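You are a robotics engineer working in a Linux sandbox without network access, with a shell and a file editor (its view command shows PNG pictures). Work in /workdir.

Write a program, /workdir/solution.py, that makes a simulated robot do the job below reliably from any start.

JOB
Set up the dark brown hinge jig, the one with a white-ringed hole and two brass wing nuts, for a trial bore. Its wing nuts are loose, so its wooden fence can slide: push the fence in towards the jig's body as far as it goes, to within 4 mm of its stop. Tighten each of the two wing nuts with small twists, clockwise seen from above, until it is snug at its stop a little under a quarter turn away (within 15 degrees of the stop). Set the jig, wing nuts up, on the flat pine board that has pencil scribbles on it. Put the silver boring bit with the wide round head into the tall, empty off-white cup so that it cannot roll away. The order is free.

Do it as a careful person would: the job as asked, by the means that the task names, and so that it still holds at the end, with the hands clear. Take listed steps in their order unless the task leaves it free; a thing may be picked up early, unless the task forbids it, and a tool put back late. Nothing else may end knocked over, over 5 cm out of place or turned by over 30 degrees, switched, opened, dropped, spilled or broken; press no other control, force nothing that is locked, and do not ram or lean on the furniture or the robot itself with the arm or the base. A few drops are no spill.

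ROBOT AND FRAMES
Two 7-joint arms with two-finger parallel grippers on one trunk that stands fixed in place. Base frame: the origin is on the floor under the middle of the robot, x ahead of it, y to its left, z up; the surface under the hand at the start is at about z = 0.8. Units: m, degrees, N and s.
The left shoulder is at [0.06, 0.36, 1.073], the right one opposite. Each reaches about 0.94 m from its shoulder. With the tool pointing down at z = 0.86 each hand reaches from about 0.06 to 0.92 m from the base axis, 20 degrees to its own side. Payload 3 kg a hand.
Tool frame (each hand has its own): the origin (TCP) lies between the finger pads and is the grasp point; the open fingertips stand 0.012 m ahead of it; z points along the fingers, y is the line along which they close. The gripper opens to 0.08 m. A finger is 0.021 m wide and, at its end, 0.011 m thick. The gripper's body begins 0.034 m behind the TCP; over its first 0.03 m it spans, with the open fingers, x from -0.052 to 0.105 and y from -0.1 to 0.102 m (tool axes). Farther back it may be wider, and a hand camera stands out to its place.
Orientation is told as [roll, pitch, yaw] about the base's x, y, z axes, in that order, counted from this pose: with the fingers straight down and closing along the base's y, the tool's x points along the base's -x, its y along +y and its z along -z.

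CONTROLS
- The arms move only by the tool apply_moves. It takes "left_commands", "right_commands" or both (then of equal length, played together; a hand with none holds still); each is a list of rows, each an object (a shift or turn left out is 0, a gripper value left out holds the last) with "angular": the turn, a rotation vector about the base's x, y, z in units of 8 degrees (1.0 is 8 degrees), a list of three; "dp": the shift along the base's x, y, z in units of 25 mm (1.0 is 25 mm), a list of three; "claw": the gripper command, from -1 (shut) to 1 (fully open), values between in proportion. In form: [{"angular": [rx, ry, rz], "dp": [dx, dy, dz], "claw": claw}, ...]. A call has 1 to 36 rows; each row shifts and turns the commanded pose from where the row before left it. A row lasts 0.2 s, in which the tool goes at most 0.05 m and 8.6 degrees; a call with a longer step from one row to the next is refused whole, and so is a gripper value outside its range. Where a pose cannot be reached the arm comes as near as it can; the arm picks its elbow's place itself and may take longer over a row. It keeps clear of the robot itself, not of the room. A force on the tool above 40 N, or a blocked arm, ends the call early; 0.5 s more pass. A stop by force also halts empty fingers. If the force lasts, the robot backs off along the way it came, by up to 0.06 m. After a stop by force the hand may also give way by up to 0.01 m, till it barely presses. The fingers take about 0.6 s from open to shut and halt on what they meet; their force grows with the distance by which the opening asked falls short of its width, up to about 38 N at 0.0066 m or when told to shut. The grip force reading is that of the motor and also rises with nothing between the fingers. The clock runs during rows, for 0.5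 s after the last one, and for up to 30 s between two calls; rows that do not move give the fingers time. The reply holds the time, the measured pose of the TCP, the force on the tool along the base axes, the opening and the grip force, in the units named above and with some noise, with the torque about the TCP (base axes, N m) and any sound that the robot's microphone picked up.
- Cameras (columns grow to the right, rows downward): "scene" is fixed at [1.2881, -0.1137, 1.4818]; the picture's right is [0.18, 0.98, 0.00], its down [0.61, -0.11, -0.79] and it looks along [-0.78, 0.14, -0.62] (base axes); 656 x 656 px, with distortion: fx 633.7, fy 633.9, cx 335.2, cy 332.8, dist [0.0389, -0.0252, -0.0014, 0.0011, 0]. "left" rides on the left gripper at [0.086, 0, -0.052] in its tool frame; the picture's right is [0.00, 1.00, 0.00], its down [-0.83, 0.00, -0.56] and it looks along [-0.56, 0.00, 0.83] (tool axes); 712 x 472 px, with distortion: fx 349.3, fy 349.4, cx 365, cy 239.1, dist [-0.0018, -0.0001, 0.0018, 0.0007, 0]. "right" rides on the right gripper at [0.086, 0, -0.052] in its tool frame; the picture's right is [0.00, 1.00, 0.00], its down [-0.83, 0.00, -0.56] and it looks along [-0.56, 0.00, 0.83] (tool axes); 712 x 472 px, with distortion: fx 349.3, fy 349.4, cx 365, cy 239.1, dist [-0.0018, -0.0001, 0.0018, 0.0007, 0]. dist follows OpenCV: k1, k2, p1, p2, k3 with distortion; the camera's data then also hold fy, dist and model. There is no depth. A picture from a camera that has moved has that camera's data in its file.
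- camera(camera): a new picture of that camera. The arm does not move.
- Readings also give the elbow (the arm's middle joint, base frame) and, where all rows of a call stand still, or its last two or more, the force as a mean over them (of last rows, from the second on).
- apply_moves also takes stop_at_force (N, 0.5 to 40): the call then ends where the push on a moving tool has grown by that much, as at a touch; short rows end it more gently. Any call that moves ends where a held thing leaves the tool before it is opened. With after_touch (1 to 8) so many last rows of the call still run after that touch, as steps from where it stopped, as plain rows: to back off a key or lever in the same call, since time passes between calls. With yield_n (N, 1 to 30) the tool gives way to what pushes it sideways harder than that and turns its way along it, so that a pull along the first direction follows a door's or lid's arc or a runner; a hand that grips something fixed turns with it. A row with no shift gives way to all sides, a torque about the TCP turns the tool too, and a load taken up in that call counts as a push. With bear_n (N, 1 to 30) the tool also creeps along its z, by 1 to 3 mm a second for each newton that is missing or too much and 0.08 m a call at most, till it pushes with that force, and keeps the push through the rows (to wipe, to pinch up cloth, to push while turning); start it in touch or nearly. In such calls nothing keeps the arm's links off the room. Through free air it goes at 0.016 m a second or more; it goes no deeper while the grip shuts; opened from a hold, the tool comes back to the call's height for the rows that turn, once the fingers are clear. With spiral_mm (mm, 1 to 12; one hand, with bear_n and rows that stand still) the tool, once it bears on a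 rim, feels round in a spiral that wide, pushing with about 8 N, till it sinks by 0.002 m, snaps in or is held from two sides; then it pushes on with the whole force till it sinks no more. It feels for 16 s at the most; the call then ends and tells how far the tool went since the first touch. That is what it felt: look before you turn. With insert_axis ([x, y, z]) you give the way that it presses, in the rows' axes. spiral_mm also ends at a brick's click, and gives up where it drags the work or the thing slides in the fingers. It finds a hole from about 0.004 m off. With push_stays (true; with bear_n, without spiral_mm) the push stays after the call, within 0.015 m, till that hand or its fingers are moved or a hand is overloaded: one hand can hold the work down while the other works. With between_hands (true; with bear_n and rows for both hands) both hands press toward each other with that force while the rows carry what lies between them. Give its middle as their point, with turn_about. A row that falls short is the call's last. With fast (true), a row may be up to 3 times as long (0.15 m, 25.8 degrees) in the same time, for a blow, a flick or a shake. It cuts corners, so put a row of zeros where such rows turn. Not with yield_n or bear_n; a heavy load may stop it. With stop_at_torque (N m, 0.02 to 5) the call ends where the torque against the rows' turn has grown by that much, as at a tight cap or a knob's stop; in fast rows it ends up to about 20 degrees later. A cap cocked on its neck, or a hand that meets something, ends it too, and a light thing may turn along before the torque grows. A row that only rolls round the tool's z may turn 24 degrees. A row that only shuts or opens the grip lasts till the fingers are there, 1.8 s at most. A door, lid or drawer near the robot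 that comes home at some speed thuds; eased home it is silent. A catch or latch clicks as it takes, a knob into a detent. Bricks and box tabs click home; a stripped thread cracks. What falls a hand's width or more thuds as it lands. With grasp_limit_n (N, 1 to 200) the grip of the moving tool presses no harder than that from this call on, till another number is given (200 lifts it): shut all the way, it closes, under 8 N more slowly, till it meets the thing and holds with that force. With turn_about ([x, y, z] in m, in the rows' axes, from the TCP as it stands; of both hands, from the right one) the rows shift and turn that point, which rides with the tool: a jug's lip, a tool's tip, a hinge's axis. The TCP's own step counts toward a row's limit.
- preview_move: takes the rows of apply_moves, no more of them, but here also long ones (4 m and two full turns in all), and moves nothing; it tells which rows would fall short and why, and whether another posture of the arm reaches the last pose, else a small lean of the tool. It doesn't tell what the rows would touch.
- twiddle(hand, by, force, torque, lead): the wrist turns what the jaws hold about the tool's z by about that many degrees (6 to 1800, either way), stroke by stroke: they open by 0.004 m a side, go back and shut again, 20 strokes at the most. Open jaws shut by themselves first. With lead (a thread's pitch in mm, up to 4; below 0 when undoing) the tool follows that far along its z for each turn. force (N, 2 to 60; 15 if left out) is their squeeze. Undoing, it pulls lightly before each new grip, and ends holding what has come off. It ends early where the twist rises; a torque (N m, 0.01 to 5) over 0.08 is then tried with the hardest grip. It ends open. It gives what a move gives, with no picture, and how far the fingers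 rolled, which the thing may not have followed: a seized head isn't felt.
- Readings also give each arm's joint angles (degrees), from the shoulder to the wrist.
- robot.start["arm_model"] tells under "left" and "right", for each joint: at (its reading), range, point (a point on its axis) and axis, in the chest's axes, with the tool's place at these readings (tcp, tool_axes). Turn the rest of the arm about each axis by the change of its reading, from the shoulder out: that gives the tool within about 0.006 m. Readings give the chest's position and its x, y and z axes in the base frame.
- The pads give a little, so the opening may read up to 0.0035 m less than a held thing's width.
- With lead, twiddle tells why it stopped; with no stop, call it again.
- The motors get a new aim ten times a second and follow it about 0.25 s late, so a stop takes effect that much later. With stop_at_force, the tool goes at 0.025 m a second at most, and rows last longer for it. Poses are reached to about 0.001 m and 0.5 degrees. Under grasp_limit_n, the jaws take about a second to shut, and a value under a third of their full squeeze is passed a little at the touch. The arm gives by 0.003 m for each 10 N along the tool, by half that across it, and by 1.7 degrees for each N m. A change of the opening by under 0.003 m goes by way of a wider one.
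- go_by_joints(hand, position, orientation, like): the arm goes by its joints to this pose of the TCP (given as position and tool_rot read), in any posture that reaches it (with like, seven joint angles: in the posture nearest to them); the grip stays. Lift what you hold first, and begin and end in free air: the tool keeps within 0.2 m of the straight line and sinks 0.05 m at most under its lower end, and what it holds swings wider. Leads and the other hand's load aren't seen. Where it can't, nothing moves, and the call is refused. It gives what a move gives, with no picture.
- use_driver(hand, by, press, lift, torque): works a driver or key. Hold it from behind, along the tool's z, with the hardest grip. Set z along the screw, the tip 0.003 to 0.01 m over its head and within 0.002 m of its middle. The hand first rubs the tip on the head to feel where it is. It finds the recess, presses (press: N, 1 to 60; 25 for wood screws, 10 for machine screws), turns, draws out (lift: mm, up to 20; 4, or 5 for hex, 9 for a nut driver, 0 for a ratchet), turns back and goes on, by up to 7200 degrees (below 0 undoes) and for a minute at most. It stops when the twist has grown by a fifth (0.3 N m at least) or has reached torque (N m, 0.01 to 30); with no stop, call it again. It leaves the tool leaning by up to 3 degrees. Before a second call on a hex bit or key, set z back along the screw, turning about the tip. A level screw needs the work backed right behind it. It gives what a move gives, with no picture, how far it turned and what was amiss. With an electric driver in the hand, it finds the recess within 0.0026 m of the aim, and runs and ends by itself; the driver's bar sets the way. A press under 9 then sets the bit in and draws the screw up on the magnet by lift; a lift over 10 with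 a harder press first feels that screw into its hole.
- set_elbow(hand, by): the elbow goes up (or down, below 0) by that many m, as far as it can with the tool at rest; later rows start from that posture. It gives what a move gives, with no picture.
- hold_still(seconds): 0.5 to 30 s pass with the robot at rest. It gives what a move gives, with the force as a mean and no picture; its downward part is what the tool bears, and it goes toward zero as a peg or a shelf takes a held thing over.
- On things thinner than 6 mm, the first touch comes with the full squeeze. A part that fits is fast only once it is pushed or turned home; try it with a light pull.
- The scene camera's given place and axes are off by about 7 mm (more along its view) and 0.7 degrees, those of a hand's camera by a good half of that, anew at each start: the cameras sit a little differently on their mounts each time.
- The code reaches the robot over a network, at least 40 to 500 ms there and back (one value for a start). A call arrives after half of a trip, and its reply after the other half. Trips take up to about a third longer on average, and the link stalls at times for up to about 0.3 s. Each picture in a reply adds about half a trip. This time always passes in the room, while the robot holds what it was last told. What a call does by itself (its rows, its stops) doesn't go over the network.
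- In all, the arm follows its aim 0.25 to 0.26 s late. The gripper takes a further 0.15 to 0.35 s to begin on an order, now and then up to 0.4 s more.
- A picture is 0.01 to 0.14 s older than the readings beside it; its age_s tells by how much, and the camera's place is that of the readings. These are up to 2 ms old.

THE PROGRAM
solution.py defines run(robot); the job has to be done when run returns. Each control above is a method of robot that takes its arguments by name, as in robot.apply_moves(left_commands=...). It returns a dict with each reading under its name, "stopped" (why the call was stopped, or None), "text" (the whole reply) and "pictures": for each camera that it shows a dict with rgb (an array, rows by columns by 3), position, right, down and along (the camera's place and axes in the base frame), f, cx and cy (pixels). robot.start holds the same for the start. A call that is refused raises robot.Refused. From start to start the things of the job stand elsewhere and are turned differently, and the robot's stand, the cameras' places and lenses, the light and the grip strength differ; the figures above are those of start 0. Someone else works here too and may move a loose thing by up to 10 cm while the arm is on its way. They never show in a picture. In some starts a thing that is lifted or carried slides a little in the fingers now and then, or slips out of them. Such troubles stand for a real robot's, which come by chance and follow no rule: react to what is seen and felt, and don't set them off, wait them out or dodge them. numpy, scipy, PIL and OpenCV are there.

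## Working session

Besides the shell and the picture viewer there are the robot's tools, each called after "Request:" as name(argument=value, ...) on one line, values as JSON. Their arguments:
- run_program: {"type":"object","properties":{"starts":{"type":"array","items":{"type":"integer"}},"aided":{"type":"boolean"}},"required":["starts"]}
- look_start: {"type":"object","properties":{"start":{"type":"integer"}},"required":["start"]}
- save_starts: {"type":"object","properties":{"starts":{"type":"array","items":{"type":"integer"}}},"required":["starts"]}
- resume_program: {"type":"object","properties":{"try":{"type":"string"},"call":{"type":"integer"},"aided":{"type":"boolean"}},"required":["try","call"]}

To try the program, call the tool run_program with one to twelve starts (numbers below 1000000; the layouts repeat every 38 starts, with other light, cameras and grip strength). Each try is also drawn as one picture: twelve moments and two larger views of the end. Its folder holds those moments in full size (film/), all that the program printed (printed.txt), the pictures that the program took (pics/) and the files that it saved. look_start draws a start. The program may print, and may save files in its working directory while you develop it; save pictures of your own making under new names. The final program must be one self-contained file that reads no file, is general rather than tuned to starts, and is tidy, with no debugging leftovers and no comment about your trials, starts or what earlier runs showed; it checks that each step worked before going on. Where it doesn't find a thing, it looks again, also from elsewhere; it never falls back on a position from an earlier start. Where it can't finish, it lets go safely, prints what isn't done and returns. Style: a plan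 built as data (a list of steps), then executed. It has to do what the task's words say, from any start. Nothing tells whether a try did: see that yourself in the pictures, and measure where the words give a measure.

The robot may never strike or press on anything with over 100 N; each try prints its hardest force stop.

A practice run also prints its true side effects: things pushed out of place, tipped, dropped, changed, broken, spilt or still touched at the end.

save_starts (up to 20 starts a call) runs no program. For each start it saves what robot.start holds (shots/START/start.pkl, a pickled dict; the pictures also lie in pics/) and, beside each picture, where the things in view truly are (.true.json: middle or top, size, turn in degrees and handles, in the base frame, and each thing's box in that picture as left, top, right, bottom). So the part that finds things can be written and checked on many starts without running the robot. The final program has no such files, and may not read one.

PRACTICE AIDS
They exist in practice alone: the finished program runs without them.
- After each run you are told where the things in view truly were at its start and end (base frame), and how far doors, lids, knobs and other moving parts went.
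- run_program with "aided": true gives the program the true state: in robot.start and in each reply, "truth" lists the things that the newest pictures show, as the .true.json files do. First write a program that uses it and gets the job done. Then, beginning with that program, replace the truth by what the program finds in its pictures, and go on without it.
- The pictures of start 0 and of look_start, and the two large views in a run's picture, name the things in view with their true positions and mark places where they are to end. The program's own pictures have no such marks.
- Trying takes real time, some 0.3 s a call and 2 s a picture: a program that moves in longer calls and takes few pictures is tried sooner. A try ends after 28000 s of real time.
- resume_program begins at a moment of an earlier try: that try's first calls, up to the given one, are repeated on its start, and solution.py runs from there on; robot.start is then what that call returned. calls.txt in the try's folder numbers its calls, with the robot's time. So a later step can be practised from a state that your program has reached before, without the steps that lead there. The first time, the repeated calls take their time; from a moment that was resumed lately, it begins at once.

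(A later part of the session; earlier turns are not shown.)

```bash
    ways = mesh(range(0, 360, 15), (0.025, 0.05, 0.075, 0.1, 0.13, 0.16, 0.2))
    shifts = np.vstack([np.zeros(3), turn(ways[:, 0])[:, :, 0] * ways[:, 1:]])
    for _ in range(4):
        relief, sight = jig_relief(bench), bench.find(JIG)
        if sight.pose[2] > TABLE + 0.004:
            return
        footprint = placed(jig_footprint(fence_gap(*sight), 0.006), sight.pose)
        hits = np.array([relief.hits(footprint + share * shifts[:, None]) for share in np.linspace(0, 1, 13)])
        lengths = np.linalg.norm(shifts, axis=1)
        costs = np.maximum(np.diff(hits, axis=0), 0).sum(0) + np.where(lengths > 0, 0.8 + 4 * lengths, 0)
        far = np.min([apart(sight.pose[:3] + shifts, arm.chain.shoulder) for arm in bench.arms], 0)
        costs += np.minimum(pinch_options(bench, relief, shifts)[1].min((0, 1)), 30 * far)
        shift = shifts[bench.cheapest(costs, JIG.name)]
        if not shift.any():
            return
        drag_jig(bench, relief, shift)


def drag_jig(bench, relief, shift):
    """Presses the shut fingers on the jig and draws it along."""
    pose, fence = bench.find(JIG).pose, -0.059 - fence_gap(*bench.find(JIG))
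    spots = np.array([(0, -0.028, 0.024), (0, 0.031, 0.024), (-0.045, 0.022, 0.024), (0.045, 0.022, 0.024)]
                     + [(x, fence, 0.026) for x in (-0.055, 0, 0.055)])
    ways = mesh(range(len(spots)), range(0, 360, 20), (0, 15, 28, 40))
    spots, rots = spots[ways[:, 0].astype(int)], tool(ways[:, 1], ways[:, 2])
    tips = rots @ (0, 0, FINGERTIP) - rots[:, :, 0] * 0.0095 * (ways[:, 2:] > 0)
    places = placed(spots, pose) - tips
    costs = 0.015 * ways[:, 2] + 5 * apart(spots, np.array([0, -0.02]))
    for wing in WINGS:
        costs += 300 * np.maximum(0.038 - apart(places - 0.008 * rots[:, :, 2], placed(wing.pivot, pose)), 0)
    for share in np.linspace(0, 1, 5):
        costs += 0.4 * relief.clash(carried(gripper_shape(0), places + share * shift, rots))
    efforts = [arm.effort((at_height(places, TRAVEL), rots), (places - 0.008 * UP, rots), (places + shift, rots))
               for arm in bench.arms]
    a, k = bench.cheapest([costs + effort for _, effort in efforts], JIG.name)
    arm, rot = bench.arms[a], rots[k]
    bench.other(arm).park()
    arm.open(0)
    arm.jump(at_height(places[k], TRAVEL), rot, efforts[a][0][k])
    place = placed(spots[k], bench.confirm(arm, JIG)) - tips[k]
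    bench.disturb(JIG)
    arm.move((at_height(place, 0.92), rot))
    arm.feel(place - 0.008 * UP, rot, 4)
    if not arm.stopped or arm.place[2] > place[2] + 0.006:
        raise Trouble("the fingers did not come down on the jig")
    push = 12 * rot[:, 2] @ (0.45 * shift / np.linalg.norm(shift) - UP)
    arm.play([{}] * 4, bear_n=6)
    arm.glide((arm.place + shift, rot), pace=0.008, bear_n=float(push))
    bench.disturb(JIG, pose[:3] + (arm.place - place) * LEVEL)
    arm.rise()


def push_fence_in(bench):
    """Pinches the fence against the body, one finger in the hole; the same grip then carries the jig."""
    relief, sight = jig_relief(bench), bench.find(JIG)
    gap = fence_gap(*sight)
    if gap > 0.004 and min(wing_slack(wing, *sight) for wing in WINGS) < 30:
        raise Trouble("a wing nut already locks the fence")
    joints, costs = pinch_options(bench, relief, np.zeros((1, 3)))
    a, f, _ = k = bench.cheapest(costs, JIG.name)
    arm, flip = bench.arms[a], 180 * f
    above, leaning = pinch_path(sight.pose, gap, flip)[0]
    bench.other(arm).park()
    arm.open(pinch_opening(gap))
    arm.jump(above + 0.13 * UP, leaning, joints[k])
    arm.move((above + 0.08 * UP, leaning))
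    pose = bench.confirm(arm, JIG)
    above, inside, hooked, down = pinch_path(pose, gap, flip)
    bench.disturb(JIG)
    arm.creep(*above)
    arm.creep(*inside)
    arm.glide(hooked, pace=0.005)
    arm.creep(*down, 8)
    arm.shut(*PINCH_WIDTH, "the fence at its stop")
    axes = arm.rot @ tool(flip).T
    arm.take(JIG, arm.place - axes @ PINCH, axes, jig_bulk(0))


def set_jig_on_board(bench):
    arm = bench.holder()
    load = arm.load
    relief = bench.relief(placed(jig_bulk(0.02), bench.hunches[JIG.name]))
    for _ in range(3):
        places, rots, joints, costs = seats(arm, relief, bench.find(BOARD).pose, 180 * (load.axes[1, 1] < 0))
        k = bench.cheapest(costs + 0.1 * np.abs(joints[:, 6] - arm.joints[6]), BOARD.name)
        carry(bench, arm, relief, places[k], rots[k], places[k][2] + 0.025)
        if not bench.board_moved(arm):
            break
    arm.feel(places[k] - 0.01 * UP, rots[k], 6)
    if not arm.stopped or arm.place[2] > places[k][2] + 0.016:
        bench.disturb(BOARD)
        raise Trouble("the jig did not come down on the board")
    axes = arm.rot @ load.axes
    bench.disturb(JIG, at_height(arm.place + arm.rot @ load.offset, BOARD_TOP), np.degrees(np.arctan2(axes[1, 0], axes[0, 0])))
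    arm.let_go()


def fence_is_in(bench):
    return fence_gap(*bench.find(JIG)) <= 0.003


def jig_is_on_board(bench):
    pose, board = bench.find(JIG).pose, bench.find(BOARD).pose
    along, across, _ = np.abs((pose[:3] - board[:3]) @ frame(board))
    return abs(pose[2] - BOARD_TOP) < 0.004 and np.abs(pose[4:]).max() < 3 and along < 0.075 and across < 0.025


def tighten(wing, bench):
    """Small twists with a fresh grip for each; the last one presses down, so that the nut turns and not the jig."""
    if not fence_is_in(bench):
        raise Trouble("the fence has to be in before the wing nuts are tightened")
    relief, sight = jig_relief(bench), bench.find(JIG)
    slack, grip = wing_slack(wing, *sight), wing.pivot + 0.0465 * UP
    place, blades = placed(grip, sight.pose), wing.stop + slack + np.array([0, 180])
    path = [(place, tool(sight.pose[3] + blades - twist)) for twist in np.linspace(0, slack + 8, 5)]
    costs = sum(relief.clash(carried(gripper_shape(0.02), *pose)) for pose in path)
    efforts = [arm.effort((place + 0.12 * UP, path[0][1]), *path) for arm in bench.arms]
    a, k = bench.cheapest([costs + effort for _, effort in efforts], "the wing nut")
    arm = bench.arms[a]
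    bench.other(arm).park()
    arm.open(0.024)
    arm.jump(place + 0.12 * UP, path[0][1][k], efforts[a][0][k])
    pose = bench.confirm(arm, JIG)
    place, yaw = placed(grip, pose), pose[3] + blades[k]
    bench.disturb(JIG)
    arm.move((place + 0.05 * UP, tool(yaw)))
    arm.creep(place, tool(yaw))
    while slack > 36:
        twist = min(25, slack - 25)
        arm.shut(0.002, 0.007, "the wing nut's blade")
        slack, yaw = slack - twist, yaw - twist
        arm.glide((place, tool(yaw)), swing=5)
        arm.open(0.016)
    arm.shut(0.002, 0.007, "the wing nut's blade")
    arm.play([{}] * 3 + [{"angular": [0, 0, -(slack + 2) / 8 / 8]}] * 8, bear_n=20)
    arm.let_go(0.012)


def is_snug(wing, bench):
    return wing_slack(wing, *bench.find(JIG)) <= 8
E
cat > src/h_plan.py <<'E'


# -------------------------------------------------------------------------------------------------------- plan

Step = namedtuple("Step", "goal actions checks")

PLAN = [
    Step("the boring bit is in the cup", [pick_up_bit, hand_over_bit, lower_bit_into_cup], [bit_is_in_cup]),
    Step("the jig is on the board with its fence in", [slide_jig_clear, push_fence_in, set_jig_on_board],
         [fence_is_in, jig_is_on_board]),
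    Step("the first wing nut is snug", [partial(tighten, WINGS[0])], [partial(is_snug, WINGS[0])]),
    Step("the second wing nut is snug", [partial(tighten, WINGS[1])], [partial(is_snug, WINGS[1])]),
]
ATTEMPTS = 5


def survived(action, bench):
    try:
        action(bench)
        return True
    except Trouble as trouble:
        print(f"Setback: {trouble}.")
        return False


def achieve(step, bench):
    """Does a step's actions, again if need be, until its checks hold. Returns whether they do."""
    for bench.setbacks in range(ATTEMPTS + 1):
        try:
            if all(check(bench) for check in step.checks):
                return True
            if bench.setbacks < ATTEMPTS:
                for action in step.actions:
                    action(bench)
        except Trouble as trouble:
            print(f"Setback: {trouble}.")
            survived(free_hands, bench)
    return False


def run(robot):
    bench = Bench(robot)
    for step in PLAN:
        achieve(step, bench)
    bench.disturb(CUP)
    undone = [step.goal for step in PLAN if not achieve(step, bench)]
    for arm in bench.arms:
        survived(lambda _: arm.park(), bench)
    for goal in undone:
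        print(f"Not done: {goal}.")
    if not undone:
        print("Done: " + "; ".join(step.goal for step in PLAN) + ".")
E
cat > dev/tail.py <<'E'


# ---- development tail: logging only
import pickle as _pickle, time as _time
_T={}; _LOG=[]; _N={JIG.name:'hinge boring jig',BOARD.name:'pencil-marked pine board',CUP.name:'mixing cup',BIT.name:'hinge cup bit'}
_now=[0.0]; _full=open('full.txt','w')
def _p(*a,loud=False):
    print('%.0f'%_now[0],*a,file=_full,flush=True)
    if loud: print('%.0f'%_now[0],*a)
class _Spy:
    def __init__(s,r): s.r=r; s.start=r.start; s.Refused=r.Refused; s.n=0; s.note(r.start)
    def note(s,rep):
        _now[0]=rep.get('time',_now[0])
        for t in rep.get('truth',None) or []:
            o=_T.get(t['name'])
            if o and 'size' in t and np.linalg.norm(np.subtract(o['centre'],t['centre']))>.004: _p('  truth',t['name'],o['centre'],o.get('yaw'),'->',t['centre'],t.get('yaw'),t.get('tilt'))
            _T[t['name']]=t
    def __getattr__(s,name):
        def f(**k):
            s.n+=1; rep=getattr(s.r,name)(**k); s.note(rep)
            if name=='camera':
                d=dict(rep['pictures'][k['camera']]); del d['rgb']; _LOG.append(dict(hand=k['camera'],pic=d,truth=dict(_T),call=s.n,opening=s.last[k['camera']+'_opening']))
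            else:
                s.last=rep; h=k.get('hand') or ('left' if 'left_commands' in k else 'right')
                if name!='hold_still': _p('   #%d'%s.n,name[:5],h[0],len(k.get(h+'_commands',[])),{a:b for a,b in k.items() if a in('stop_at_force','bear_n')} or '',rep[h+'_position'],rep[h+'_tool_rot'],'F',rep[h+'_ft_force'],'o',rep[h+'_opening'],(rep.get('stopped') or '')[:70])
            return rep
        return f
def _true(thing):
    t=_T.get(_N[thing.name])
    if not t: return None
    c=np.array(t['centre'])
    if thing is BIT: c=c+turn(t['yaw'])@[-.0275,0,0]
    return np.r_[c[:2],t['foot_top_z'][0]+(.016 if thing is BIT else 0),t['yaw'],0,0]
def _err(thing,pose):
    t=_true(thing)
    return '' if t is None or pose is None else 'err %s %.1f'%(np.round((pose[:3]-t[:3])*1000,1),0 if thing is CUP else wrap(pose[3]-t[3],180 if thing is BOARD else 360))
_recognise=recognise
def recognise(thing,pictures,near):
    pose=_recognise(thing,pictures,near)
    for l in _LOG[-len(pictures):]: l['tag']=thing.name; l['pose']=pose
    x=''
    if pose is not None:
        x='%.2f %s'%(agreement(thing.edges,pose[None],pictures)[0],np.round(pose,3).tolist())
        if thing is JIG: x+=' gap %.4f wings %s'%(fence_gap(pose,pictures),[float(wing_slack(w,pose,pictures)) for w in WINGS])+' true %s'%[_T.get(n,{}).get('now') for n in('jig fence','jig left wing cam','jig right wing cam')]
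        if thing is CUP: x+=' clutter %.3f'%clutter_in_cup(pose,pictures)
    _p(' see',thing.name,x,_err(thing,pose)); return pose
_refine=refine
def refine(thing,pose,pictures,rounds=14,tilt=(0,0,0)):
    out=_refine(thing,pose,pictures,rounds,tilt)
    if len(pictures)==1 and rounds==14: _p(' glance',thing.name,'%.2f moved %.1f'%(out[1],1000*apart(out[0],pose)),_err(thing,out[0])); _LOG[-1].update(tag='glance '+thing.name,pose=out[0])
    return out
_cheapest=Bench.cheapest
def _ch(self,costs,what):
    k=_cheapest(self,costs,what)
    if what!='a view of it': _p(' choose',what,[int(i) for i in k],'of',np.shape(costs),'%.2f'%np.asarray(costs)[k],'first %.2f'%np.asarray(costs).flat[0])
    return k
Bench.cheapest=_ch
_Relief=Relief; _R=[0]
class Relief(_Relief):
    def __init__(s,h,own):
        super().__init__(h,own); _R[0]+=1
        cv2.imwrite('relief%d.png'%_R[0],np.hstack([cv2.applyColorMap(np.clip((m-.8)/.11*255,0,255).astype(np.uint8),cv2.COLORMAP_TURBO) for m in(h,s.tight)]))
def _named(f):
    def g(b):
        _p('ACTION',getattr(f,'__name__','tighten')); return f(b)
    return g
PLAN=[s._replace(actions=[_named(f) for f in s.actions]) for s in PLAN]
_init=Trouble.__init__
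def _ti(self,m): _init(self,m); _p('TROUBLE',m)
Trouble.__init__=_ti
_run=run; _Bench=Bench; _B=[]
class Bench(_Bench):
    def __init__(s,r): super().__init__(r); _B.append(s)
def run(robot):
    t=_time.time()
    try: _run(_Spy(robot))
    finally:
        _pickle.dump(dict(log=_LOG,mounts={a.hand:a.mount for a in _B[0].arms}),open('log.pkl','wb')); _p('real %.0f cpu %.0f'%(_time.time()-t,_time.process_time()),loud=True)
E
cat > build.sh <<'E'
#!/bin/sh
cd /workdir
cat src/[a-h]_*.py > solution.py
[ "$1" = dev ] && cat dev/tail.py >> solution.py
python3 -c "import solution" && wc -l solution.py
E
chmod +x build.sh; sed -i 's/^    return 0.0$/    return float(getattr(clutter_in_cup,"v",0))/' src/d_things.py; cat >> dev/tail.py <<'E'
_lb=PLAN[0].actions[2]
def _lb2(b): _lb(b); clutter_in_cup.v=1
PLAN[0].actions[2]=_lb2
E
./build.sh dev; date
```

```text
1414 solution.py
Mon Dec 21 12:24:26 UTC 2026
```

Request:
run_program(starts=[1], aided=true)

```text
start 1: the program ran to its end; ended at 1953 s after 1410 calls; force stops 0; side effects: mixing cup tipped; mixing cup was pushed out of place; mixing cup was dropped, not set down; picture: runs/016_start1/film.png
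truly, at the start (base frame, m): jig fence middle [0.784, 0.172, 0.813], slid to 0.02 (shut 0.0, open 0.02); jig right wing cam middle [0.708, 0.174, 0.833], turned to 80.0 degrees (shut 0.0, open 80.0); jig left wing cam middle [0.772, 0.097, 0.833], turned to 80.0 degrees (shut 0.0, open 80.0); hinge boring jig middle [0.725, 0.123, 0.812], turned 129.0 degrees; pencil-marked pine board middle [0.49, 0.054, 0.809], turned 112.0 degrees; hinge cup bit middle [0.258, -0.237, 0.818], turned -9.0 degrees; mixing cup middle [0.391, 0.337, 0.845], turned 44.0 degrees; left long clamp screw handle middle [0.651, -0.118, 0.852], turned to 0.0 degrees (shut -3888.0, open 216.0); left long clamp clutch tab middle [0.689, -0.083, 0.853], turned to -0.0 degrees (shut 0.0, open 9.0); left long clamp sliding jaw middle [0.704, -0.066, 0.853], slid to 0.8765 (shut 0.068, open 1.0); left long clamp swivel pad middle [0.758, -0.124, 0.852], slid to 0.0 (shut -0.027, open 0.002); steel nail middle [0.565, 0.31, 0.846], slid to 0.0 (shut -0.012, open 0.02); copper nail middle [0.565, 0.44, 0.846], slid to 0.0 (shut -0.012, open 0.02); pine block with nails middle [0.565, 0.37, 0.819], turned -90.0 degrees; corner block middle [0.834, -0.134, 0.838], turned -90.0 degrees; sander switch middle [0.705, 0.409, 0.857], slid to 0.0 (shut 0.0, open 0.016)
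truly, at the end (base frame, m): jig fence middle [0.544, 0.072, 0.832], slid to 0.0 (shut 0.0, open 0.02); jig right wing cam middle [0.499, 0.115, 0.852], turned to 3.9 degrees (shut 0.0, open 80.0); jig left wing cam middle [0.515, 0.016, 0.852], turned to 5.4 degrees (shut 0.0, open 80.0); hinge boring jig middle [0.489, 0.062, 0.831], turned 99.0 degrees; pencil-marked pine board middle [0.49, 0.054, 0.809], turned 112.0 degrees; hinge cup bit middle [0.431, 0.278, 0.81], turned -14.0 degrees; mixing cup middle [0.428, 0.277, 0.837], turned 72.0 degrees; copper nail middle [0.565, 0.44, 0.846], slid to 0.0 (shut -0.012, open 0.02); pine scrap middle [0.56, 0.6, 0.809], turned -120.0 degrees; battery pack middle [0.524, -0.756, 0.826], turned -90.0 degrees; pine scrap middle [0.59, -0.63, 0.809], turned -20.0 degrees; pine block with nails middle [0.565, 0.37, 0.819], turned -90.0 degrees; right long clamp screw handle middle [0.656, -0.427, 0.852], turned to -0.0 degrees (shut -3024.0, open 1080.0)
truly, parts that move: jig fence slides from 0 (shut) to 20 (open) mm: 20 at the start, -0 to 20 on the way, 0 at the end; jig right wing cam turns from 0 (shut) to 80 (open) degrees: 80 at the start, 3.9 to 80 on the way, 3.9 at the end; jig left wing cam turns from 0 (shut) to 80 (open) degrees: 80 at the start, 5.4 to 80 on the way, 5.4 at the end; left long clamp screw handle turns from -3888 (shut) to 216 (open) degrees: 0 at the start, 0 to 0 on the way, 0 at the end; left long clamp clutch tab turns from 0 (shut) to 9 (open) degrees: -0 at the start, -0 to -0 on the way, -0 at the end; left long clamp sliding jaw slides from 68 (shut) to 1000 (open) mm: 876.5 at the start, 876.5 to 876.5 on the way, 876.5 at the end; left long clamp swivel pad slides from -27 (shut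) to 2 (open) mm: 0 at the start, 0 to 0 on the way, 0 at the end; steel nail slides from -12 (shut) to 20 (open) mm: 0 at the start, 0 to 0 on the way, 0 at the end
Setback: the fingers are 0 mm apart, so they do not hold the bit's shank.
Setback: no hand reaches the place to carry it to.
Setback: the tall cup is nowhere to be seen.
Setback: the tall cup is nowhere to be seen.
Setback: the tall cup is nowhere to be seen.
Setback: the tall cup is nowhere to be seen.
Setback: the tall cup is nowhere to be seen.
Setback: the tall cup is nowhere to be seen.
Setback: the tall cup is nowhere to be seen.
Setback: the tall cup is nowhere to be seen.
Setback: the tall cup is nowhere to be seen.
Not done: the boring bit is in the cup.
1953 real 2790 cpu 278
```

```bash
cd /workdir; ls runs/016_start1 | head -30; grep -v "go_by" runs/016_start1/full.txt | cut -c1-200 | head -90
```

```text
calls.txt
film
film.png
full.txt
log.pkl
pics
printed.txt
relief1.png
relief10.png
relief11.png
relief12.png
relief2.png
relief3.png
relief4.png
relief5.png
relief6.png
relief7.png
relief8.png
relief9.png
solution.py
34   truth corner block [0.834, -0.134, 0.838] -90.0 -> [0.834, -0.422, 0.838] 0.0 0
41   truth battery pack [0.74, 0.483, 0.866] -90.0 -> [0.524, -0.756, 0.826] -90.0 90
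41   truth pine scrap [0.56, 0.6, 0.809] -120.0 -> [0.59, -0.63, 0.809] -20.0 0
41   truth pine scrap [0.59, -0.63, 0.809] -20.0 -> [0.56, 0.6, 0.809] -120.0 0
42   truth pine scrap [0.56, 0.6, 0.809] -120.0 -> [0.59, -0.63, 0.809] -20.0 0
42   truth pine scrap [0.59, -0.63, 0.809] -20.0 -> [0.56, 0.6, 0.809] -120.0 0
42   truth pine scrap [0.56, 0.6, 0.809] -120.0 -> [0.59, -0.63, 0.809] -20.0 0
42   truth pine scrap [0.59, -0.63, 0.809] -20.0 -> [0.56, 0.6, 0.809] -120.0 0
45   truth pine scrap [0.56, 0.6, 0.809] -120.0 -> [0.59, -0.63, 0.809] -20.0 0
46   truth pine scrap [0.59, -0.63, 0.809] -20.0 -> [0.56, 0.6, 0.809] -120.0 0
46   truth pine scrap [0.56, 0.6, 0.809] -120.0 -> [0.59, -0.63, 0.809] -20.0 0
46   truth pine scrap [0.59, -0.63, 0.809] -20.0 -> [0.56, 0.6, 0.809] -120.0 0
46   truth pine scrap [0.56, 0.6, 0.809] -120.0 -> [0.59, -0.63, 0.809] -20.0 0
50   truth battery pack [0.524, -0.756, 0.826] -90.0 -> [0.74, 0.483, 0.866] -90.0 0
51   truth battery pack [0.74, 0.483, 0.866] -90.0 -> [0.524, -0.756, 0.826] -90.0 90
51   truth battery pack [0.524, -0.756, 0.826] -90.0 -> [0.74, 0.483, 0.866] -90.0 0
51   truth battery pack [0.74, 0.483, 0.866] -90.0 -> [0.524, -0.756, 0.826] -90.0 90
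51   truth battery pack [0.524, -0.756, 0.826] -90.0 -> [0.74, 0.483, 0.866] -90.0 0
53   truth battery pack [0.74, 0.483, 0.866] -90.0 -> [0.524, -0.756, 0.826] -90.0 90
53   truth pine scrap [0.59, -0.63, 0.809] -20.0 -> [0.56, 0.6, 0.809] -120.0 0
53   truth battery pack [0.524, -0.756, 0.826] -90.0 -> [0.74, 0.483, 0.866] -90.0 0
54   truth battery pack [0.74, 0.483, 0.866] -90.0 -> [0.524, -0.756, 0.826] -90.0 90
54   truth pine scrap [0.56, 0.6, 0.809] -120.0 -> [0.59, -0.63, 0.809] -20.0 0
54   truth pine scrap [0.59, -0.63, 0.809] -20.0 -> [0.56, 0.6, 0.809] -120.0 0
54   truth battery pack [0.524, -0.756, 0.826] -90.0 -> [0.74, 0.483, 0.866] -90.0 0
54   truth battery pack [0.74, 0.483, 0.866] -90.0 -> [0.524, -0.756, 0.826] -90.0 90
54   truth pine scrap [0.56, 0.6, 0.809] -120.0 -> [0.59, -0.63, 0.809] -20.0 0
54   truth battery pack [0.524, -0.756, 0.826] -90.0 -> [0.74, 0.483, 0.866] -90.0 0
57   truth battery pack [0.74, 0.483, 0.866] -90.0 -> [0.524, -0.756, 0.826] -90.0 90
58  see the tall cup 0.66 [0.392, 0.336, 0.8, -7.026, 0.0, 0.0] clutter 0.000 err [ 1.3 -0.6 -0. ] 0.0
58 ACTION pick_up_bit
65   truth pine scrap [0.59, -0.63, 0.809] -20.0 -> [0.56, 0.6, 0.809] -120.0 0
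77  see the boring bit 0.24 [0.218, -0.228, 0.816, 348.763, 9.0, 0.0] err [-12.5   4.5  -0. ] -2.2
77  choose the boring bit [0, 10] of (2, 24) 5.88 first 25.46
89   truth pine scrap [0.56, 0.6, 0.809] -120.0 -> [0.59, -0.63, 0.809] -20.0 0
91   truth pine scrap [0.59, -0.63, 0.809] -20.0 -> [0.56, 0.6, 0.809] -120.0 0
91   truth pine scrap [0.56, 0.6, 0.809] -120.0 -> [0.59, -0.63, 0.809] -20.0 0
91    #58 apply l 1  [0.3605, 0.5802, 1.1501] [0.0, 0.0, -0.1] F [0.2, 0.8, -0.5] o 0.0322 
96    #60 apply l 3  [0.2376, -0.2305, 0.9105] [-12.0, 25.0, -11.2] F [-0.5, 0.4, -0.1] o 0.0322 
97  glance the boring bit 0.25 moved 3.7 err [-10.7   1.3  -0. ] 0.6
100   truth hinge cup bit [0.258, -0.237, 0.818] -9.0 -> [0.27, -0.189, 0.814] -75.0 66
100    #63 apply l 11 {'stop_at_force': 6} [0.2385, -0.2323, 0.856] [-11.8, 25.2, -8.7] F [0.9, 0.7, 0.5] o 0.0322 
102    #64 apply l 8 {'stop_at_force': 6} [0.2406, -0.2324, 0.8215] [-12.1, 24.9, -8.3] F [-0.1, 0.8, 2.4] o 0.0322 
103    #65 apply l 1  [0.2401, -0.2325, 0.8212] [-11.7, 24.9, -8.3] F [1.3, 0.5, 2.1] o 0.0 
103 TROUBLE the fingers are 0 mm apart, so they do not hold the bit's shank
104    #66 apply l 1  [0.2403, -0.2322, 0.821] [-11.7, 24.9, -8.1] F [1.4, 0.5, 1.3] o 0.01 
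106    #67 apply l 7  [0.2614, -0.2256, 0.8651] [-12.0, 25.0, -8.1] F [-0.6, -0.4, -0.2] o 0.01 
108    #68 apply l 6  [0.2611, -0.2249, 0.9708] [-12.0, 24.9, -8.1] F [-0.5, 0.9, 0.2] o 0.01 
108 ACTION pick_up_bit
124  see the boring bit 0.38 [0.264, -0.161, 0.816, 294.946, 9.0, 0.0] err [ 2.   1.5 13. ] 8.9
137  see the boring bit 0.32 [0.264, -0.161, 0.816, 294.659, 9.0, 0.0] err [ 1.8  1.8 13. ] 8.7
137  choose the boring bit [1, 7] of (2, 24) 5.94 first 9.02
148    #88 apply r 1  [0.332, -0.1753, 1.0074] [17.9, 10.0, 90.0] F [-0.3, -0.3, 0.3] o 0.0317 
154    #90 apply r 3  [0.2726, -0.1752, 0.9107] [-12.1, 8.1, -65.0] F [-0.2, -0.4, -1.2] o 0.0317 
155  glance the boring bit 0.26 moved 0.7 err [ 2.4  1.5 13. ] 11.3
158    #93 apply r 12 {'stop_at_force': 6} [0.2732, -0.1748, 0.856] [-11.8, 8.0, -62.8] F [0.1, 0.1, 0.6] o 0.0317 
160    #94 apply r 8 {'stop_at_force': 6} [0.275, -0.1756, 0.821] [-11.8, 8.0, -62.8] F [-0.6, 0.0, -0.9] o 0.0317 
162    #95 apply r 1  [0.2749, -0.1756, 0.821] [-11.8, 8.0, -62.8] F [-0.5, 0.3, 0.0] o 0.0092 
162 ACTION hand_over_bit
162  choose a place to hand the bit over [28] of (78,) 0.58 first 1.07
163    #96 apply l 1  [0.3606, 0.5799, 1.15] [0.0, -0.1, 0.0] F [0.3, 0.6, 0.1] o 0.034 
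163 TROUBLE no hand reaches the place to carry it to
163  choose a bare spot [3] of (300,) 0.92 first 1.24
163  choose the place to carry it to [8] of (18,) 14.10 first 15.29
168   truth hinge cup bit [0.273, -0.187, 0.814] -72.0 -> [0.273, -0.187, 0.899] -72.0 66
168    #97 apply r 17 {'stop_at_force': 14} [0.2747, -0.1752, 0.906] [-12.3, 8.0, -62.8] F [-0.5, -0.1, -0.8] o 0.0092 
171   truth hinge cup bit [0.273, -0.187, 0.899] -72.0 -> [0.399, -0.211, 0.896] -70.0 78
171   truth corner block [0.834, -0.422, 0.838] 0.0 -> [0.834, -0.134, 0.838] -90.0 0
171    #98 apply r 12  [0.3993, -0.1996, 0.9045] [0.3, 7.7, -60.2] F [-0.6, -0.7, -1.4] o 0.0092 
175   truth hinge cup bit [0.399, -0.211, 0.896] -70.0 -> [0.4, -0.211, 0.814] -70.0 75
175    #99 apply r 20 {'stop_at_force': 4} [0.4003, -0.1998, 0.8217] [0.3, 7.7, -60.1] F [1.2, 0.4, -1.2] o 0.0092 stopped in row 19 (right hand): the force on the tool changed by as mu
177    #100 apply r 1  [0.4002, -0.1998, 0.8216] [0.4, 8.0, -59.8] F [0.0, -1.3, -0.3] o 0.0194 
179    #101 apply r 7  [0.4036, -0.2061, 0.8719] [0.4, 8.0, -59.8] F [-0.2, -0.6, 0.9] o 0.0194 
180    #102 apply r 5  [0.4031, -0.2068, 0.9694] [0.4, 8.0, -59.8] F [0.3, -0.1, 0.1] o 0.0194 
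182    #103 apply r 1  [0.4033, -0.2067, 0.9694] [0.4, 8.0, -59.8] F [0.0, -0.2, -0.1] o 0.0291 
184    #104 apply r 7  [0.4077, -0.2127, 1.0197] [0.4, 8.0, -59.8] F [0.1, -0.5, -0.4] o 0.0291 
184 ACTION pick_up_bit
192  see the boring bit 0.29 [0.394, -0.182, 0.816, 299.992, 9.0, 0.0] err [ 1.9  0.7 13. ] 10.0
192  choose the boring bit [1, 0] of (2, 24) 0.05 first 3.13
204    #114 apply r 1  [0.4587, -0.1933, 1.0077] [-18.0, 10.1, -89.9] F [0.8, -0.2, -0.3] o 0.0323 
206    #116 apply r 3  [0.4019, -0.1963, 0.9048] [-0.3, 0.1, -59.9] F [-0.4, -0.3, -0.1] o 0.0323 
208  glance the boring bit 0.22 moved 0.1 err [ 1.9  0.6 13. ] 10.3
211    #119 apply r 12 {'stop_at_force': 6} [0.4031, -0.196, 0.8497] [0.2, 0.0, -59.9] F [0.4, 0.1, 0.0] o 0.0323 
213    #120 apply r 8 {'stop_at_force': 6} [0.4022, -0.1962, 0.8142] [0.1, 0.0, -59.9] F [0.9, 0.1, 0.3] o 0.0323 
214    #121 apply r 1  [0.4021, -0.1962, 0.8141] [0.1, 0.0, -59.9] F [-0.2, -0.4, 0.2] o 0.0092 
214 ACTION hand_over_bit
214  choose a place to hand the bit over [66] of (78,) 0.59 first 1.02
214  choose the place to carry it to [0] of (18,) 15.70 first 15.70
221   truth hinge cup bit [0.403, -0.209, 0.814] -69.0 -> [0.403, -0.209, 0.939] -69.0 69
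221    #122 apply r 26 {'stop_at_force': 14} [0.4019, -0.1961, 0.9392] [0.1, 0.0, -59.9] F [0.5, -0.6, -0.4] o 0.0094 
```

View /workdir/runs/016_start1/film.png

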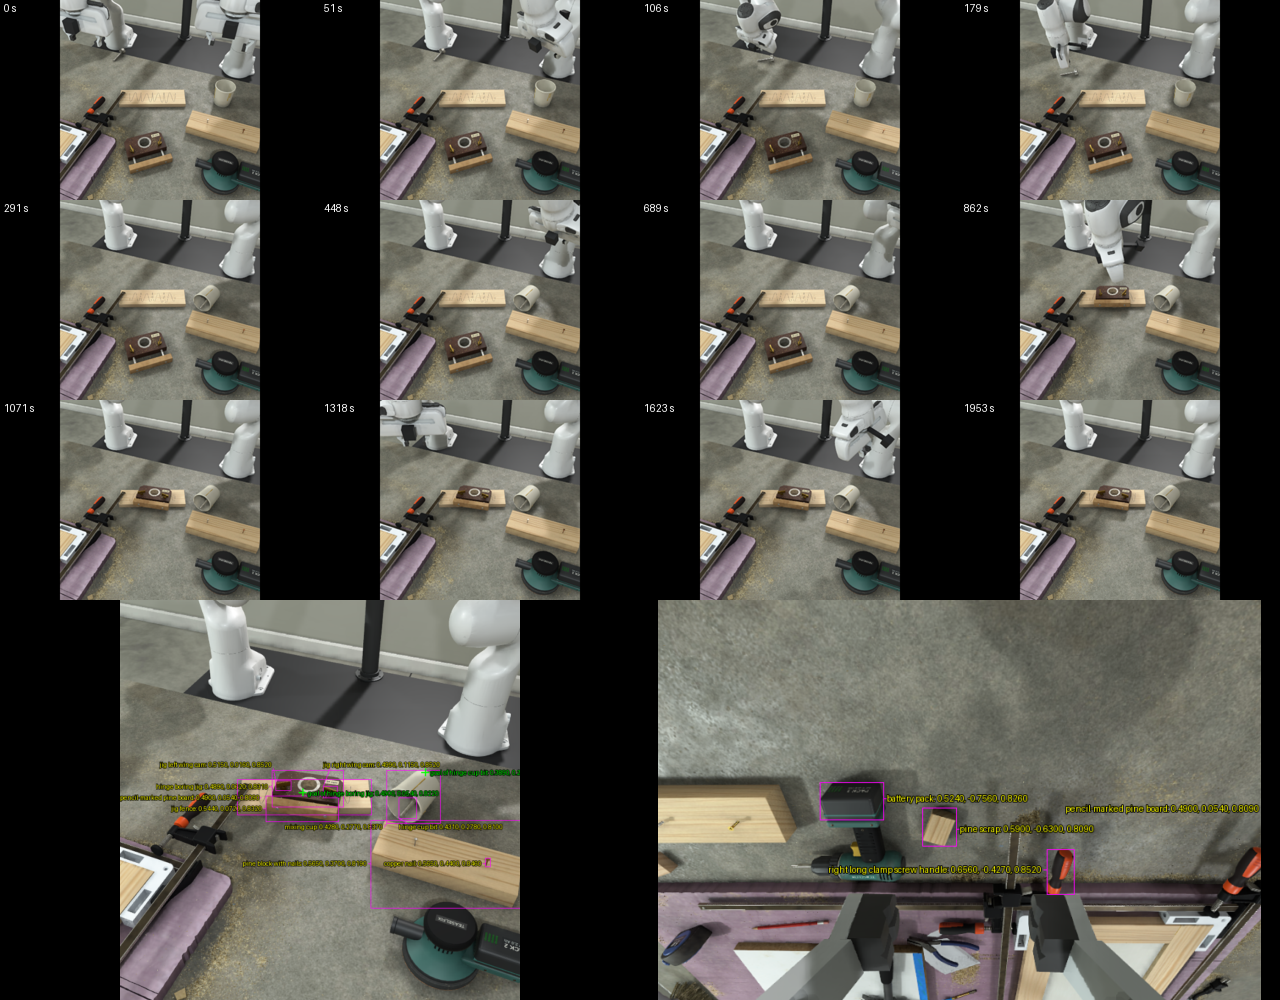

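```bash
cd /workdir; grep -v "truth [bpc][aio]" runs/016_start1/full.txt | awk '$1>=221 && $1<=300' | cut -c1-190 | head -50; echo ...; grep -v "truth [bpc][aio]" runs/016_start1/full.txt | grep -v go_by | sed -n '/ACTION slide/,$p' | cut -c1-190 | grep -v "cup" | head -75
```

```text
221   truth hinge cup bit [0.403, -0.209, 0.814] -69.0 -> [0.403, -0.209, 0.939] -69.0 69
221    #122 apply r 26 {'stop_at_force': 14} [0.4019, -0.1961, 0.9392] [0.1, 0.0, -59.9] F [0.5, -0.6, -0.4] o 0.0094 
226   truth hinge cup bit [0.403, -0.209, 0.939] -69.0 -> [0.566, -0.193, 0.95] 76.0 85
226    #123 apply r 26  [0.5606, -0.1995, 0.9406] [-0.3, -55.2, 89.8] F [-0.1, 0.8, -1.5] o 0.0094 
229    #124 go_by l 0  [0.5603, -0.0889, 1.0632] [-41.8, 0.0, -0.2] F [-1.0, -0.1, -0.1] o 0.034 
231    #125 apply l 5  [0.561, -0.1439, 1.0001] [-42.2, 0.0, 0.3] F [0.3, -0.4, 0.3] o 0.034 
234    #127 apply l 8 {'stop_at_force': 4} [0.5603, -0.1685, 0.975] [-42.2, 0.0, -0.2] F [-0.2, -0.2, 0.5] o 0.034 
235    #128 apply l 1  [0.5604, -0.1686, 0.9747] [-42.2, 0.0, -0.2] F [0.2, 0.1, 0.4] o 0.0095 
236    #129 apply r 1  [0.5607, -0.1997, 0.941] [-0.4, -55.1, 90.4] F [0.4, -0.8, 0.7] o 0.0453 
238    #130 apply r 5  [0.5597, -0.2647, 0.9868] [-0.4, -55.1, 90.4] F [0.7, 0.1, 0.3] o 0.0453 
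239   truth hinge cup bit [0.566, -0.194, 0.949] 76.0 -> [0.565, -0.148, 1.001] 76.0 83
239    #131 apply l 4  [0.5598, -0.1223, 1.0262] [-41.6, 0.0, -0.1] F [0.5, -0.9, -1.5] o 0.0095 
244    #132 go_by r 0  [0.3608, -0.58, 1.15] [-0.1, -0.1, 0.1] F [0.0, 0.7, -0.6] o 0.0453 
244 ACTION lower_bit_into_cup
244  choose the tall cup [0] of (12,) 0.52 first 0.52
246   truth hinge cup bit [0.565, -0.148, 1.001] 76.0 -> [0.399, 0.335, 0.993] -17.0 99
246    #133 go_by l 0  [0.393, 0.337, 1.0302] [0.0, 0.1, 0.2] F [-0.5, 0.4, -1.3] o 0.0095 
247  glance the tall cup 0.36 moved 0.5 err [ 1.  -0.2 -0. ] 0.0
248   truth hinge cup bit [0.399, 0.335, 0.993] -17.0 -> [0.397, 0.335, 0.958] -19.0 99
248    #136 apply l 2  [0.3918, 0.3367, 0.9946] [0.2, -0.2, -0.3] F [-0.4, -0.6, -1.3] o 0.0095 
254   truth hinge cup bit [0.397, 0.335, 0.958] -19.0 -> [0.397, 0.335, 0.845] -16.0 100
254    #137 apply l 27 {'stop_at_force': 3} [0.392, 0.3364, 0.8813] [-0.1, 0.2, 0.2] F [0.0, 0.5, 1.4] o 0.0095 stopped in row 25 (left hand): the force on the tool changed by as muc
255    #138 apply l 1  [0.392, 0.3363, 0.8812] [0.0, 0.2, 0.2] F [-0.7, 0.0, -0.1] o 0.0243 
257   truth hinge cup bit [0.397, 0.334, 0.845] -20.0 -> [0.396, 0.334, 0.894] -20.0 100
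257   truth mixing cup [0.391, 0.336, 0.845] 44.0 -> [0.39, 0.337, 0.895] 44.0 1
257    #139 apply l 7  [0.3912, 0.3366, 0.9308] [0.0, 0.2, 0.3] F [0.8, -0.3, -1.1] o 0.0243 
258   truth hinge cup bit [0.396, 0.334, 0.894] -20.0 -> [0.397, 0.334, 0.933] -22.0 99
258   truth mixing cup [0.39, 0.337, 0.895] 44.0 -> [0.391, 0.336, 0.934] 44.0 1
258    #140 apply l 2  [0.3919, 0.3361, 0.9703] [0.0, 0.2, 0.2] F [0.6, 0.5, -1.0] o 0.0243 
260   truth hinge cup bit [0.397, 0.334, 0.933] -22.0 -> [0.441, 0.308, 1.046] -50.0 109
260   truth mixing cup [0.391, 0.336, 0.934] 44.0 -> [0.437, 0.313, 1.047] 13.0 10
260    #141 go_by l 0  [0.4402, 0.3086, 1.0863] [-0.1, 26.0, -30.2] F [0.8, 0.1, -1.3] o 0.0242 
261   truth hinge cup bit [0.441, 0.308, 1.046] -50.0 -> [0.463, 0.269, 0.815] -22.0 165
261   truth mixing cup [0.437, 0.313, 1.047] 13.0 -> [0.449, 0.279, 0.84] 65.0 81
261   truth hinge cup bit [0.463, 0.269, 0.815] -22.0 -> [0.451, 0.274, 0.822] -15.0 160
261   truth mixing cup [0.449, 0.279, 0.84] 65.0 -> [0.438, 0.276, 0.841] 66.0 81
263   truth hinge cup bit [0.451, 0.274, 0.822] -15.0 -> [0.431, 0.278, 0.81] -14.0 151
263   truth mixing cup [0.438, 0.276, 0.841] 66.0 -> [0.428, 0.277, 0.837] 72.0 87
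263    #144 go_by l 0  [0.4207, 0.3917, 1.0845] [-18.3, 9.9, -30.1] F [-0.6, -0.4, 0.5] o 0.0253 
266    #147 go_by l 0  [0.3589, 0.2845, 1.0842] [18.1, 10.0, -30.1] F [0.4, 0.5, 0.0] o 0.0253 
266  see the tall cup  
271    #150 go_by l 0  [0.6365, 0.006, 1.1368] [0.1, 7.7, -10.2] F [0.4, 0.2, 0.2] o 0.0253 
274    #153 go_by l 0  [0.4568, 0.1469, 1.1077] [-0.1, 35.9, -20.0] F [0.0, 0.2, -0.5] o 0.0253 
277    #156 go_by l 0  [0.6602, 0.2739, 1.1404] [0.0, 4.9, 9.8] F [-0.3, -0.4, 0.7] o 0.0253 
280    #159 go_by l 0  [0.6092, 0.54, 1.1274] [0.0, 15.2, 0.1] F [0.5, 0.1, 0.0] o 0.0253 
284    #162 go_by l 0  [0.3619, 0.4554, 1.1125] [0.3, 30.1, -29.8] F [0.4, 0.2, 0.5] o 0.0253 
287    #165 go_by l 0  [0.4227, 0.7159, 1.1106] [0.0, 31.8, 20.0] F [-0.2, -0.3, 0.3] o 0.0253 
291    #168 go_by l 0  [0.3599, 0.5795, 1.1502] [-0.2, 0.2, 0.0] F [1.5, 0.2, -0.3] o 0.0253 
294    #169 go_by r 0  [0.6371, -0.0061, 1.1365] [0.2, 7.9, 9.9] F [0.6, 0.6, 0.3] o 0.0453 
297    #172 go_by r 0  [0.4567, -0.1469, 1.1075] [0.0, 35.9, 20.0] F [0.0, -0.5, -0.5] o 0.0453 
...
739 ACTION slide_jig_clear
757  see the scribbled board 0.74 [0.49, 0.054, 0.8, 111.722, 0.0, 0.0] err [-0.2 -0.4 -0. ] -0.3
757  choose the hinge jig [120] of (169,) 1.21 first 2.11
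757  choose the hinge jig [0, 32] of (2, 504) 0.14 first 0.24
768    #529 apply l 1  [0.4941, 0.1162, 1.0029] [18.0, 10.2, 179.8] F [0.7, 0.6, 1.2] o 0.0 
772  glance the hinge jig 0.60 moved 1.7 err [-0.6  0.1 -0. ] 0.3
773    #533 apply l 3  [0.7462, 0.1408, 0.9207] [-0.4, 0.0, 160.1] F [-0.6, 0.4, -0.4] o 0.0 
778    #534 apply l 19 {'stop_at_force': 4} [0.7466, 0.1409, 0.8361] [0.2, -0.2, 159.6] F [-0.2, -0.9, -0.2] o 0.0 stopped in row 19 (left hand): the force on the tool changed by as muc
779    #535 apply l 4 {'bear_n': 6} [0.7466, 0.1408, 0.836] [0.2, -0.1, 159.7] F [-3.8, 1.6, 5.4] o 0.0 
780   truth hinge boring jig [0.725, 0.123, 0.812] 129.0 -> [0.721, 0.102, 0.812] 129.0 0
780    #536 apply l 4 {'bear_n': 11.999999999999998} [0.7427, 0.1196, 0.8358] [-0.2, 0.2, 159.9] F [1.4, 6.2, 10.7] o 0.0 
782    #537 apply l 7  [0.7398, 0.1184, 0.9628] [0.0, 0.1, 159.8] F [0.3, -0.5, 0.3] o 0.0 
793  see the hinge jig 0.61 [0.721, 0.102, 0.8, 128.969, 0.0, 0.0] gap 0.0200 wings [81.0, 81.0] true [0.02, 80.0, 80.0] err [ 0.5 -0.3 -0. ] -0.0
793  choose the hinge jig [0] of (169,) 0.12 first 0.12
793 ACTION push_fence_in
793  choose the hinge jig [0, 1, 0] of (2, 2, 1) 0.12 first 0.99
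806    #547 apply l 1  [0.7184, 0.1041, 1.0199] [0.0, 9.8, -60.2] F [-0.4, 0.9, -0.5] o 0.0796 
809    #549 apply l 3  [0.7544, 0.128, 0.9318] [8.2, 0.2, -51.1] F [-0.7, 0.4, 0.3] o 0.0796 
810  glance the hinge jig 0.59 moved 1.6 err [ 2.1 -0.8 -0. ] 0.2
814    #552 apply l 16 {'stop_at_force': 6} [0.7552, 0.1281, 0.851] [8.0, 0.0, -50.7] F [0.1, 0.5, 1.0] o 0.0796 
815    #553 apply l 4 {'stop_at_force': 6} [0.7567, 0.1277, 0.8338] [8.0, 0.0, -50.7] F [0.1, -0.3, -0.5] o 0.0796 
816    #554 apply l 2  [0.7623, 0.1344, 0.8335] [8.0, 0.0, -50.7] F [0.0, -0.7, -0.3] o 0.0796 
818    #555 apply l 4 {'stop_at_force': 8} [0.7659, 0.1348, 0.8194] [0.1, -0.1, -50.9] F [-0.3, -0.7, -0.8] o 0.0796 
820   truth hinge boring jig [0.722, 0.103, 0.812] 129.0 -> [0.732, 0.11, 0.812] 129.0 0
820    #556 apply l 1  [0.7657, 0.1351, 0.8195] [-0.2, -0.1, -50.9] F [-1.0, -0.3, 0.6] o 0.0539 
820 ACTION set_jig_on_board
820  choose the scribbled board [12] of (54,) 0.07 first 10.47
820  choose the place to carry it to [8] of (18,) 13.05 first 14.75
822   truth hinge boring jig [0.732, 0.11, 0.812] 129.0 -> [0.732, 0.111, 0.854] 129.0 0
822    #557 apply l 9 {'stop_at_force': 14} [0.7657, 0.1357, 0.8614] [-0.1, -0.1, -50.9] F [0.0, 0.5, -4.7] o 0.0539 
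826   truth hinge boring jig [0.732, 0.111, 0.854] 129.0 -> [0.484, 0.054, 0.856] 112.0 0
826    #558 apply l 18  [0.5242, 0.0672, 0.8632] [-0.2, 0.0, -68.3] F [-1.0, -0.7, -4.3] o 0.0539 
830  glance the scribbled board 0.39 moved 1.0 err [ 0.6  0.3 -0. ] -0.3
833   truth hinge boring jig [0.484, 0.053, 0.856] 112.0 -> [0.485, 0.053, 0.831] 112.0 0
833    #562 apply l 8 {'stop_at_force': 6} [0.5247, 0.0661, 0.8385] [-0.1, 0.0, -68.3] F [0.6, 0.0, -3.2] o 0.0539 stopped in row 8 (left hand): the force on the tool changed by as much
834    #563 apply l 1  [0.524, 0.0661, 0.8386] [-0.1, 0.0, -68.3] F [1.2, 0.2, -0.5] o 0.0637 
836    #564 apply l 7  [0.524, 0.066, 0.8878] [-0.1, 0.0, -68.3] F [-0.2, -0.1, 0.5] o 0.0637 
838    #565 apply l 5  [0.5246, 0.0662, 0.9701] [-0.1, 0.0, -68.3] F [0.2, -0.2, -0.3] o 0.0637 
849  see the hinge jig 0.68 [0.486, 0.053, 0.819, 111.738, 0.0, 0.0] gap 0.0000 wings [79.0, 80.0] true [-0.0, 80.0, 80.0] err [ 1.1 -0.5  0. ] -0.3
849 ACTION tighten
849  choose the wing nut [0, 1] of (2, 2) 0.22 first 0.27
862    #576 apply l 1  [0.5348, 0.0869, 1.0289] [-17.9, 10.2, -59.8] F [-0.9, 0.5, 0.1] o 0.0238 
866  glance the hinge jig 0.55 moved 2.0 err [0.6 1.4 0. ] -0.4
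868    #580 apply l 4  [0.5211, 0.0151, 0.9156] [0.0, 0.0, 30.7] F [-0.3, 0.3, 0.0] o 0.0238 
870    #581 apply l 11 {'stop_at_force': 6} [0.5227, 0.0151, 0.8656] [0.0, 0.0, 30.7] F [0.3, 0.1, 0.3] o 0.0238 
872    #582 apply l 1  [0.5227, 0.0151, 0.8656] [0.0, 0.0, 30.7] F [0.7, 0.2, -0.6] o 0.0037 
873    #583 apply l 6  [0.5213, 0.0153, 0.8654] [-0.1, 0.0, 5.2] F [0.7, -2.5, 3.0] o 0.0037 
874    #584 apply l 1  [0.5213, 0.0153, 0.8644] [-0.1, 0.0, 5.4] F [-0.3, -0.5, 0.4] o 0.0161 
876    #585 apply l 1  [0.5213, 0.0152, 0.8645] [-0.1, 0.0, 5.4] F [0.5, -0.3, -0.7] o 0.0041 
878    #586 apply l 5  [0.5216, 0.015, 0.8657] [-0.1, -0.2, -19.4] F [-0.9, -0.6, -0.7] o 0.0041 
880    #587 apply l 1  [0.5217, 0.0148, 0.8657] [0.3, 0.1, -19.4] F [-0.3, 0.4, 0.1] o 0.0158 
881    #588 apply l 1  [0.5218, 0.0148, 0.8658] [0.2, 0.1, -19.4] F [0.1, -0.3, -1.0] o 0.0038 
884    #589 apply l 11 {'bear_n': 20} [0.5229, 0.0128, 0.8649] [0.3, -0.3, -49.9] F [-4.4, 1.8, 21.4] o 0.0038 
886    #590 apply l 1  [0.5229, 0.0129, 0.8649] [0.3, -0.3, -49.9] F [-0.1, -0.5, 0.8] o 0.0161 
888    #591 apply l 7  [0.5207, 0.015, 0.9053] [0.0, 0.3, -50.4] F [-0.2, 0.1, -0.5] o 0.0161 
889    #592 apply l 4  [0.5206, 0.0156, 0.9706] [0.0, 0.1, -50.5] F [0.8, 0.0, 0.7] o 0.0161 
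899  see the hinge jig 0.70 [0.491, 0.059, 0.819, 104.807, 0.0, 0.0] gap 0.0000 wings [5.0, 81.0] true [0.0, 5.4, 80.0] err [ 1.  -0.3  0. ] -0.2
899 ACTION tighten
899  choose the wing nut [0, 1] of (2, 2) 0.17 first inf
915    #602 apply l 1  [0.4804, -0.0065, 1.0288] [18.2, 10.1, 0.1] F [0.2, -0.2, 0.0] o 0.0239 
917  glance the hinge jig 0.59 moved 0.5 err [1.3 0.1 0. ] -0.2
919    #606 apply l 4  [0.4964, 0.1126, 0.9159] [0.1, -0.1, -14.3] F [-0.5, 0.5, -0.4] o 0.0239 
922    #607 apply l 11 {'stop_at_force': 6} [0.4976, 0.1122, 0.865] [0.2, -0.1, -14.3] F [0.2, -0.6, 0.6] o 0.0239 
923    #608 apply l 1  [0.4974, 0.112, 0.8651] [0.1, -0.1, -13.9] F [-0.1, -0.8, 0.2] o 0.0039 
926    #609 apply l 6  [0.4973, 0.1126, 0.8659] [0.1, 0.1, -39.3] F [0.5, 0.8, -0.2] o 0.0039 
928    #610 apply l 1  [0.4976, 0.1121, 0.8656] [0.1, 0.1, -39.3] F [-0.3, 0.0, -0.8] o 0.0161 
929    #611 apply l 1  [0.4976, 0.1121, 0.8656] [0.1, 0.1, -39.3] F [-0.4, -0.1, -0.7] o 0.004 
930    #612 apply l 5  [0.4965, 0.1117, 0.8657] [0.1, 0.1, -64.2] F [0.8, 1.3, 1.6] o 0.004 
932    #613 apply l 1  [0.4964, 0.1117, 0.8657] [0.1, 0.1, -64.1] F [-0.3, -1.1, 0.0] o 0.016 
933    #614 apply l 1  [0.4965, 0.1117, 0.8656] [0.1, 0.1, -64.1] F [0.3, -0.8, -0.4] o 0.0039 
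936    #615 apply l 11 {'bear_n': 20} [0.4988, 0.1119, 0.8647] [0.3, -0.1, -96.9] F [-2.6, 2.2, 19.3] o 0.0039 
938    #616 apply l 1  [0.4987, 0.1119, 0.8648] [0.3, 0.0, -96.9] F [1.2, 0.4, 0.1] o 0.0158 
940    #617 apply l 7  [0.4964, 0.1126, 0.9061] [-0.1, -0.2, -97.2] F [-1.0, 0.0, -0.5] o 0.0158 
941    #618 apply l 4  [0.4965, 0.1118, 0.9697] [-0.1, -0.2, -97.2] F [0.8, 0.5, 0.0] o 0.0158 
952  see the hinge jig 0.67 [0.489, 0.062, 0.819, 99.161, 0.0, 0.0] gap 0.0000 wings [6.0, 4.0] true [0.0, 5.4, 3.9] err [0.1 0.2 0. ] 0.2
```

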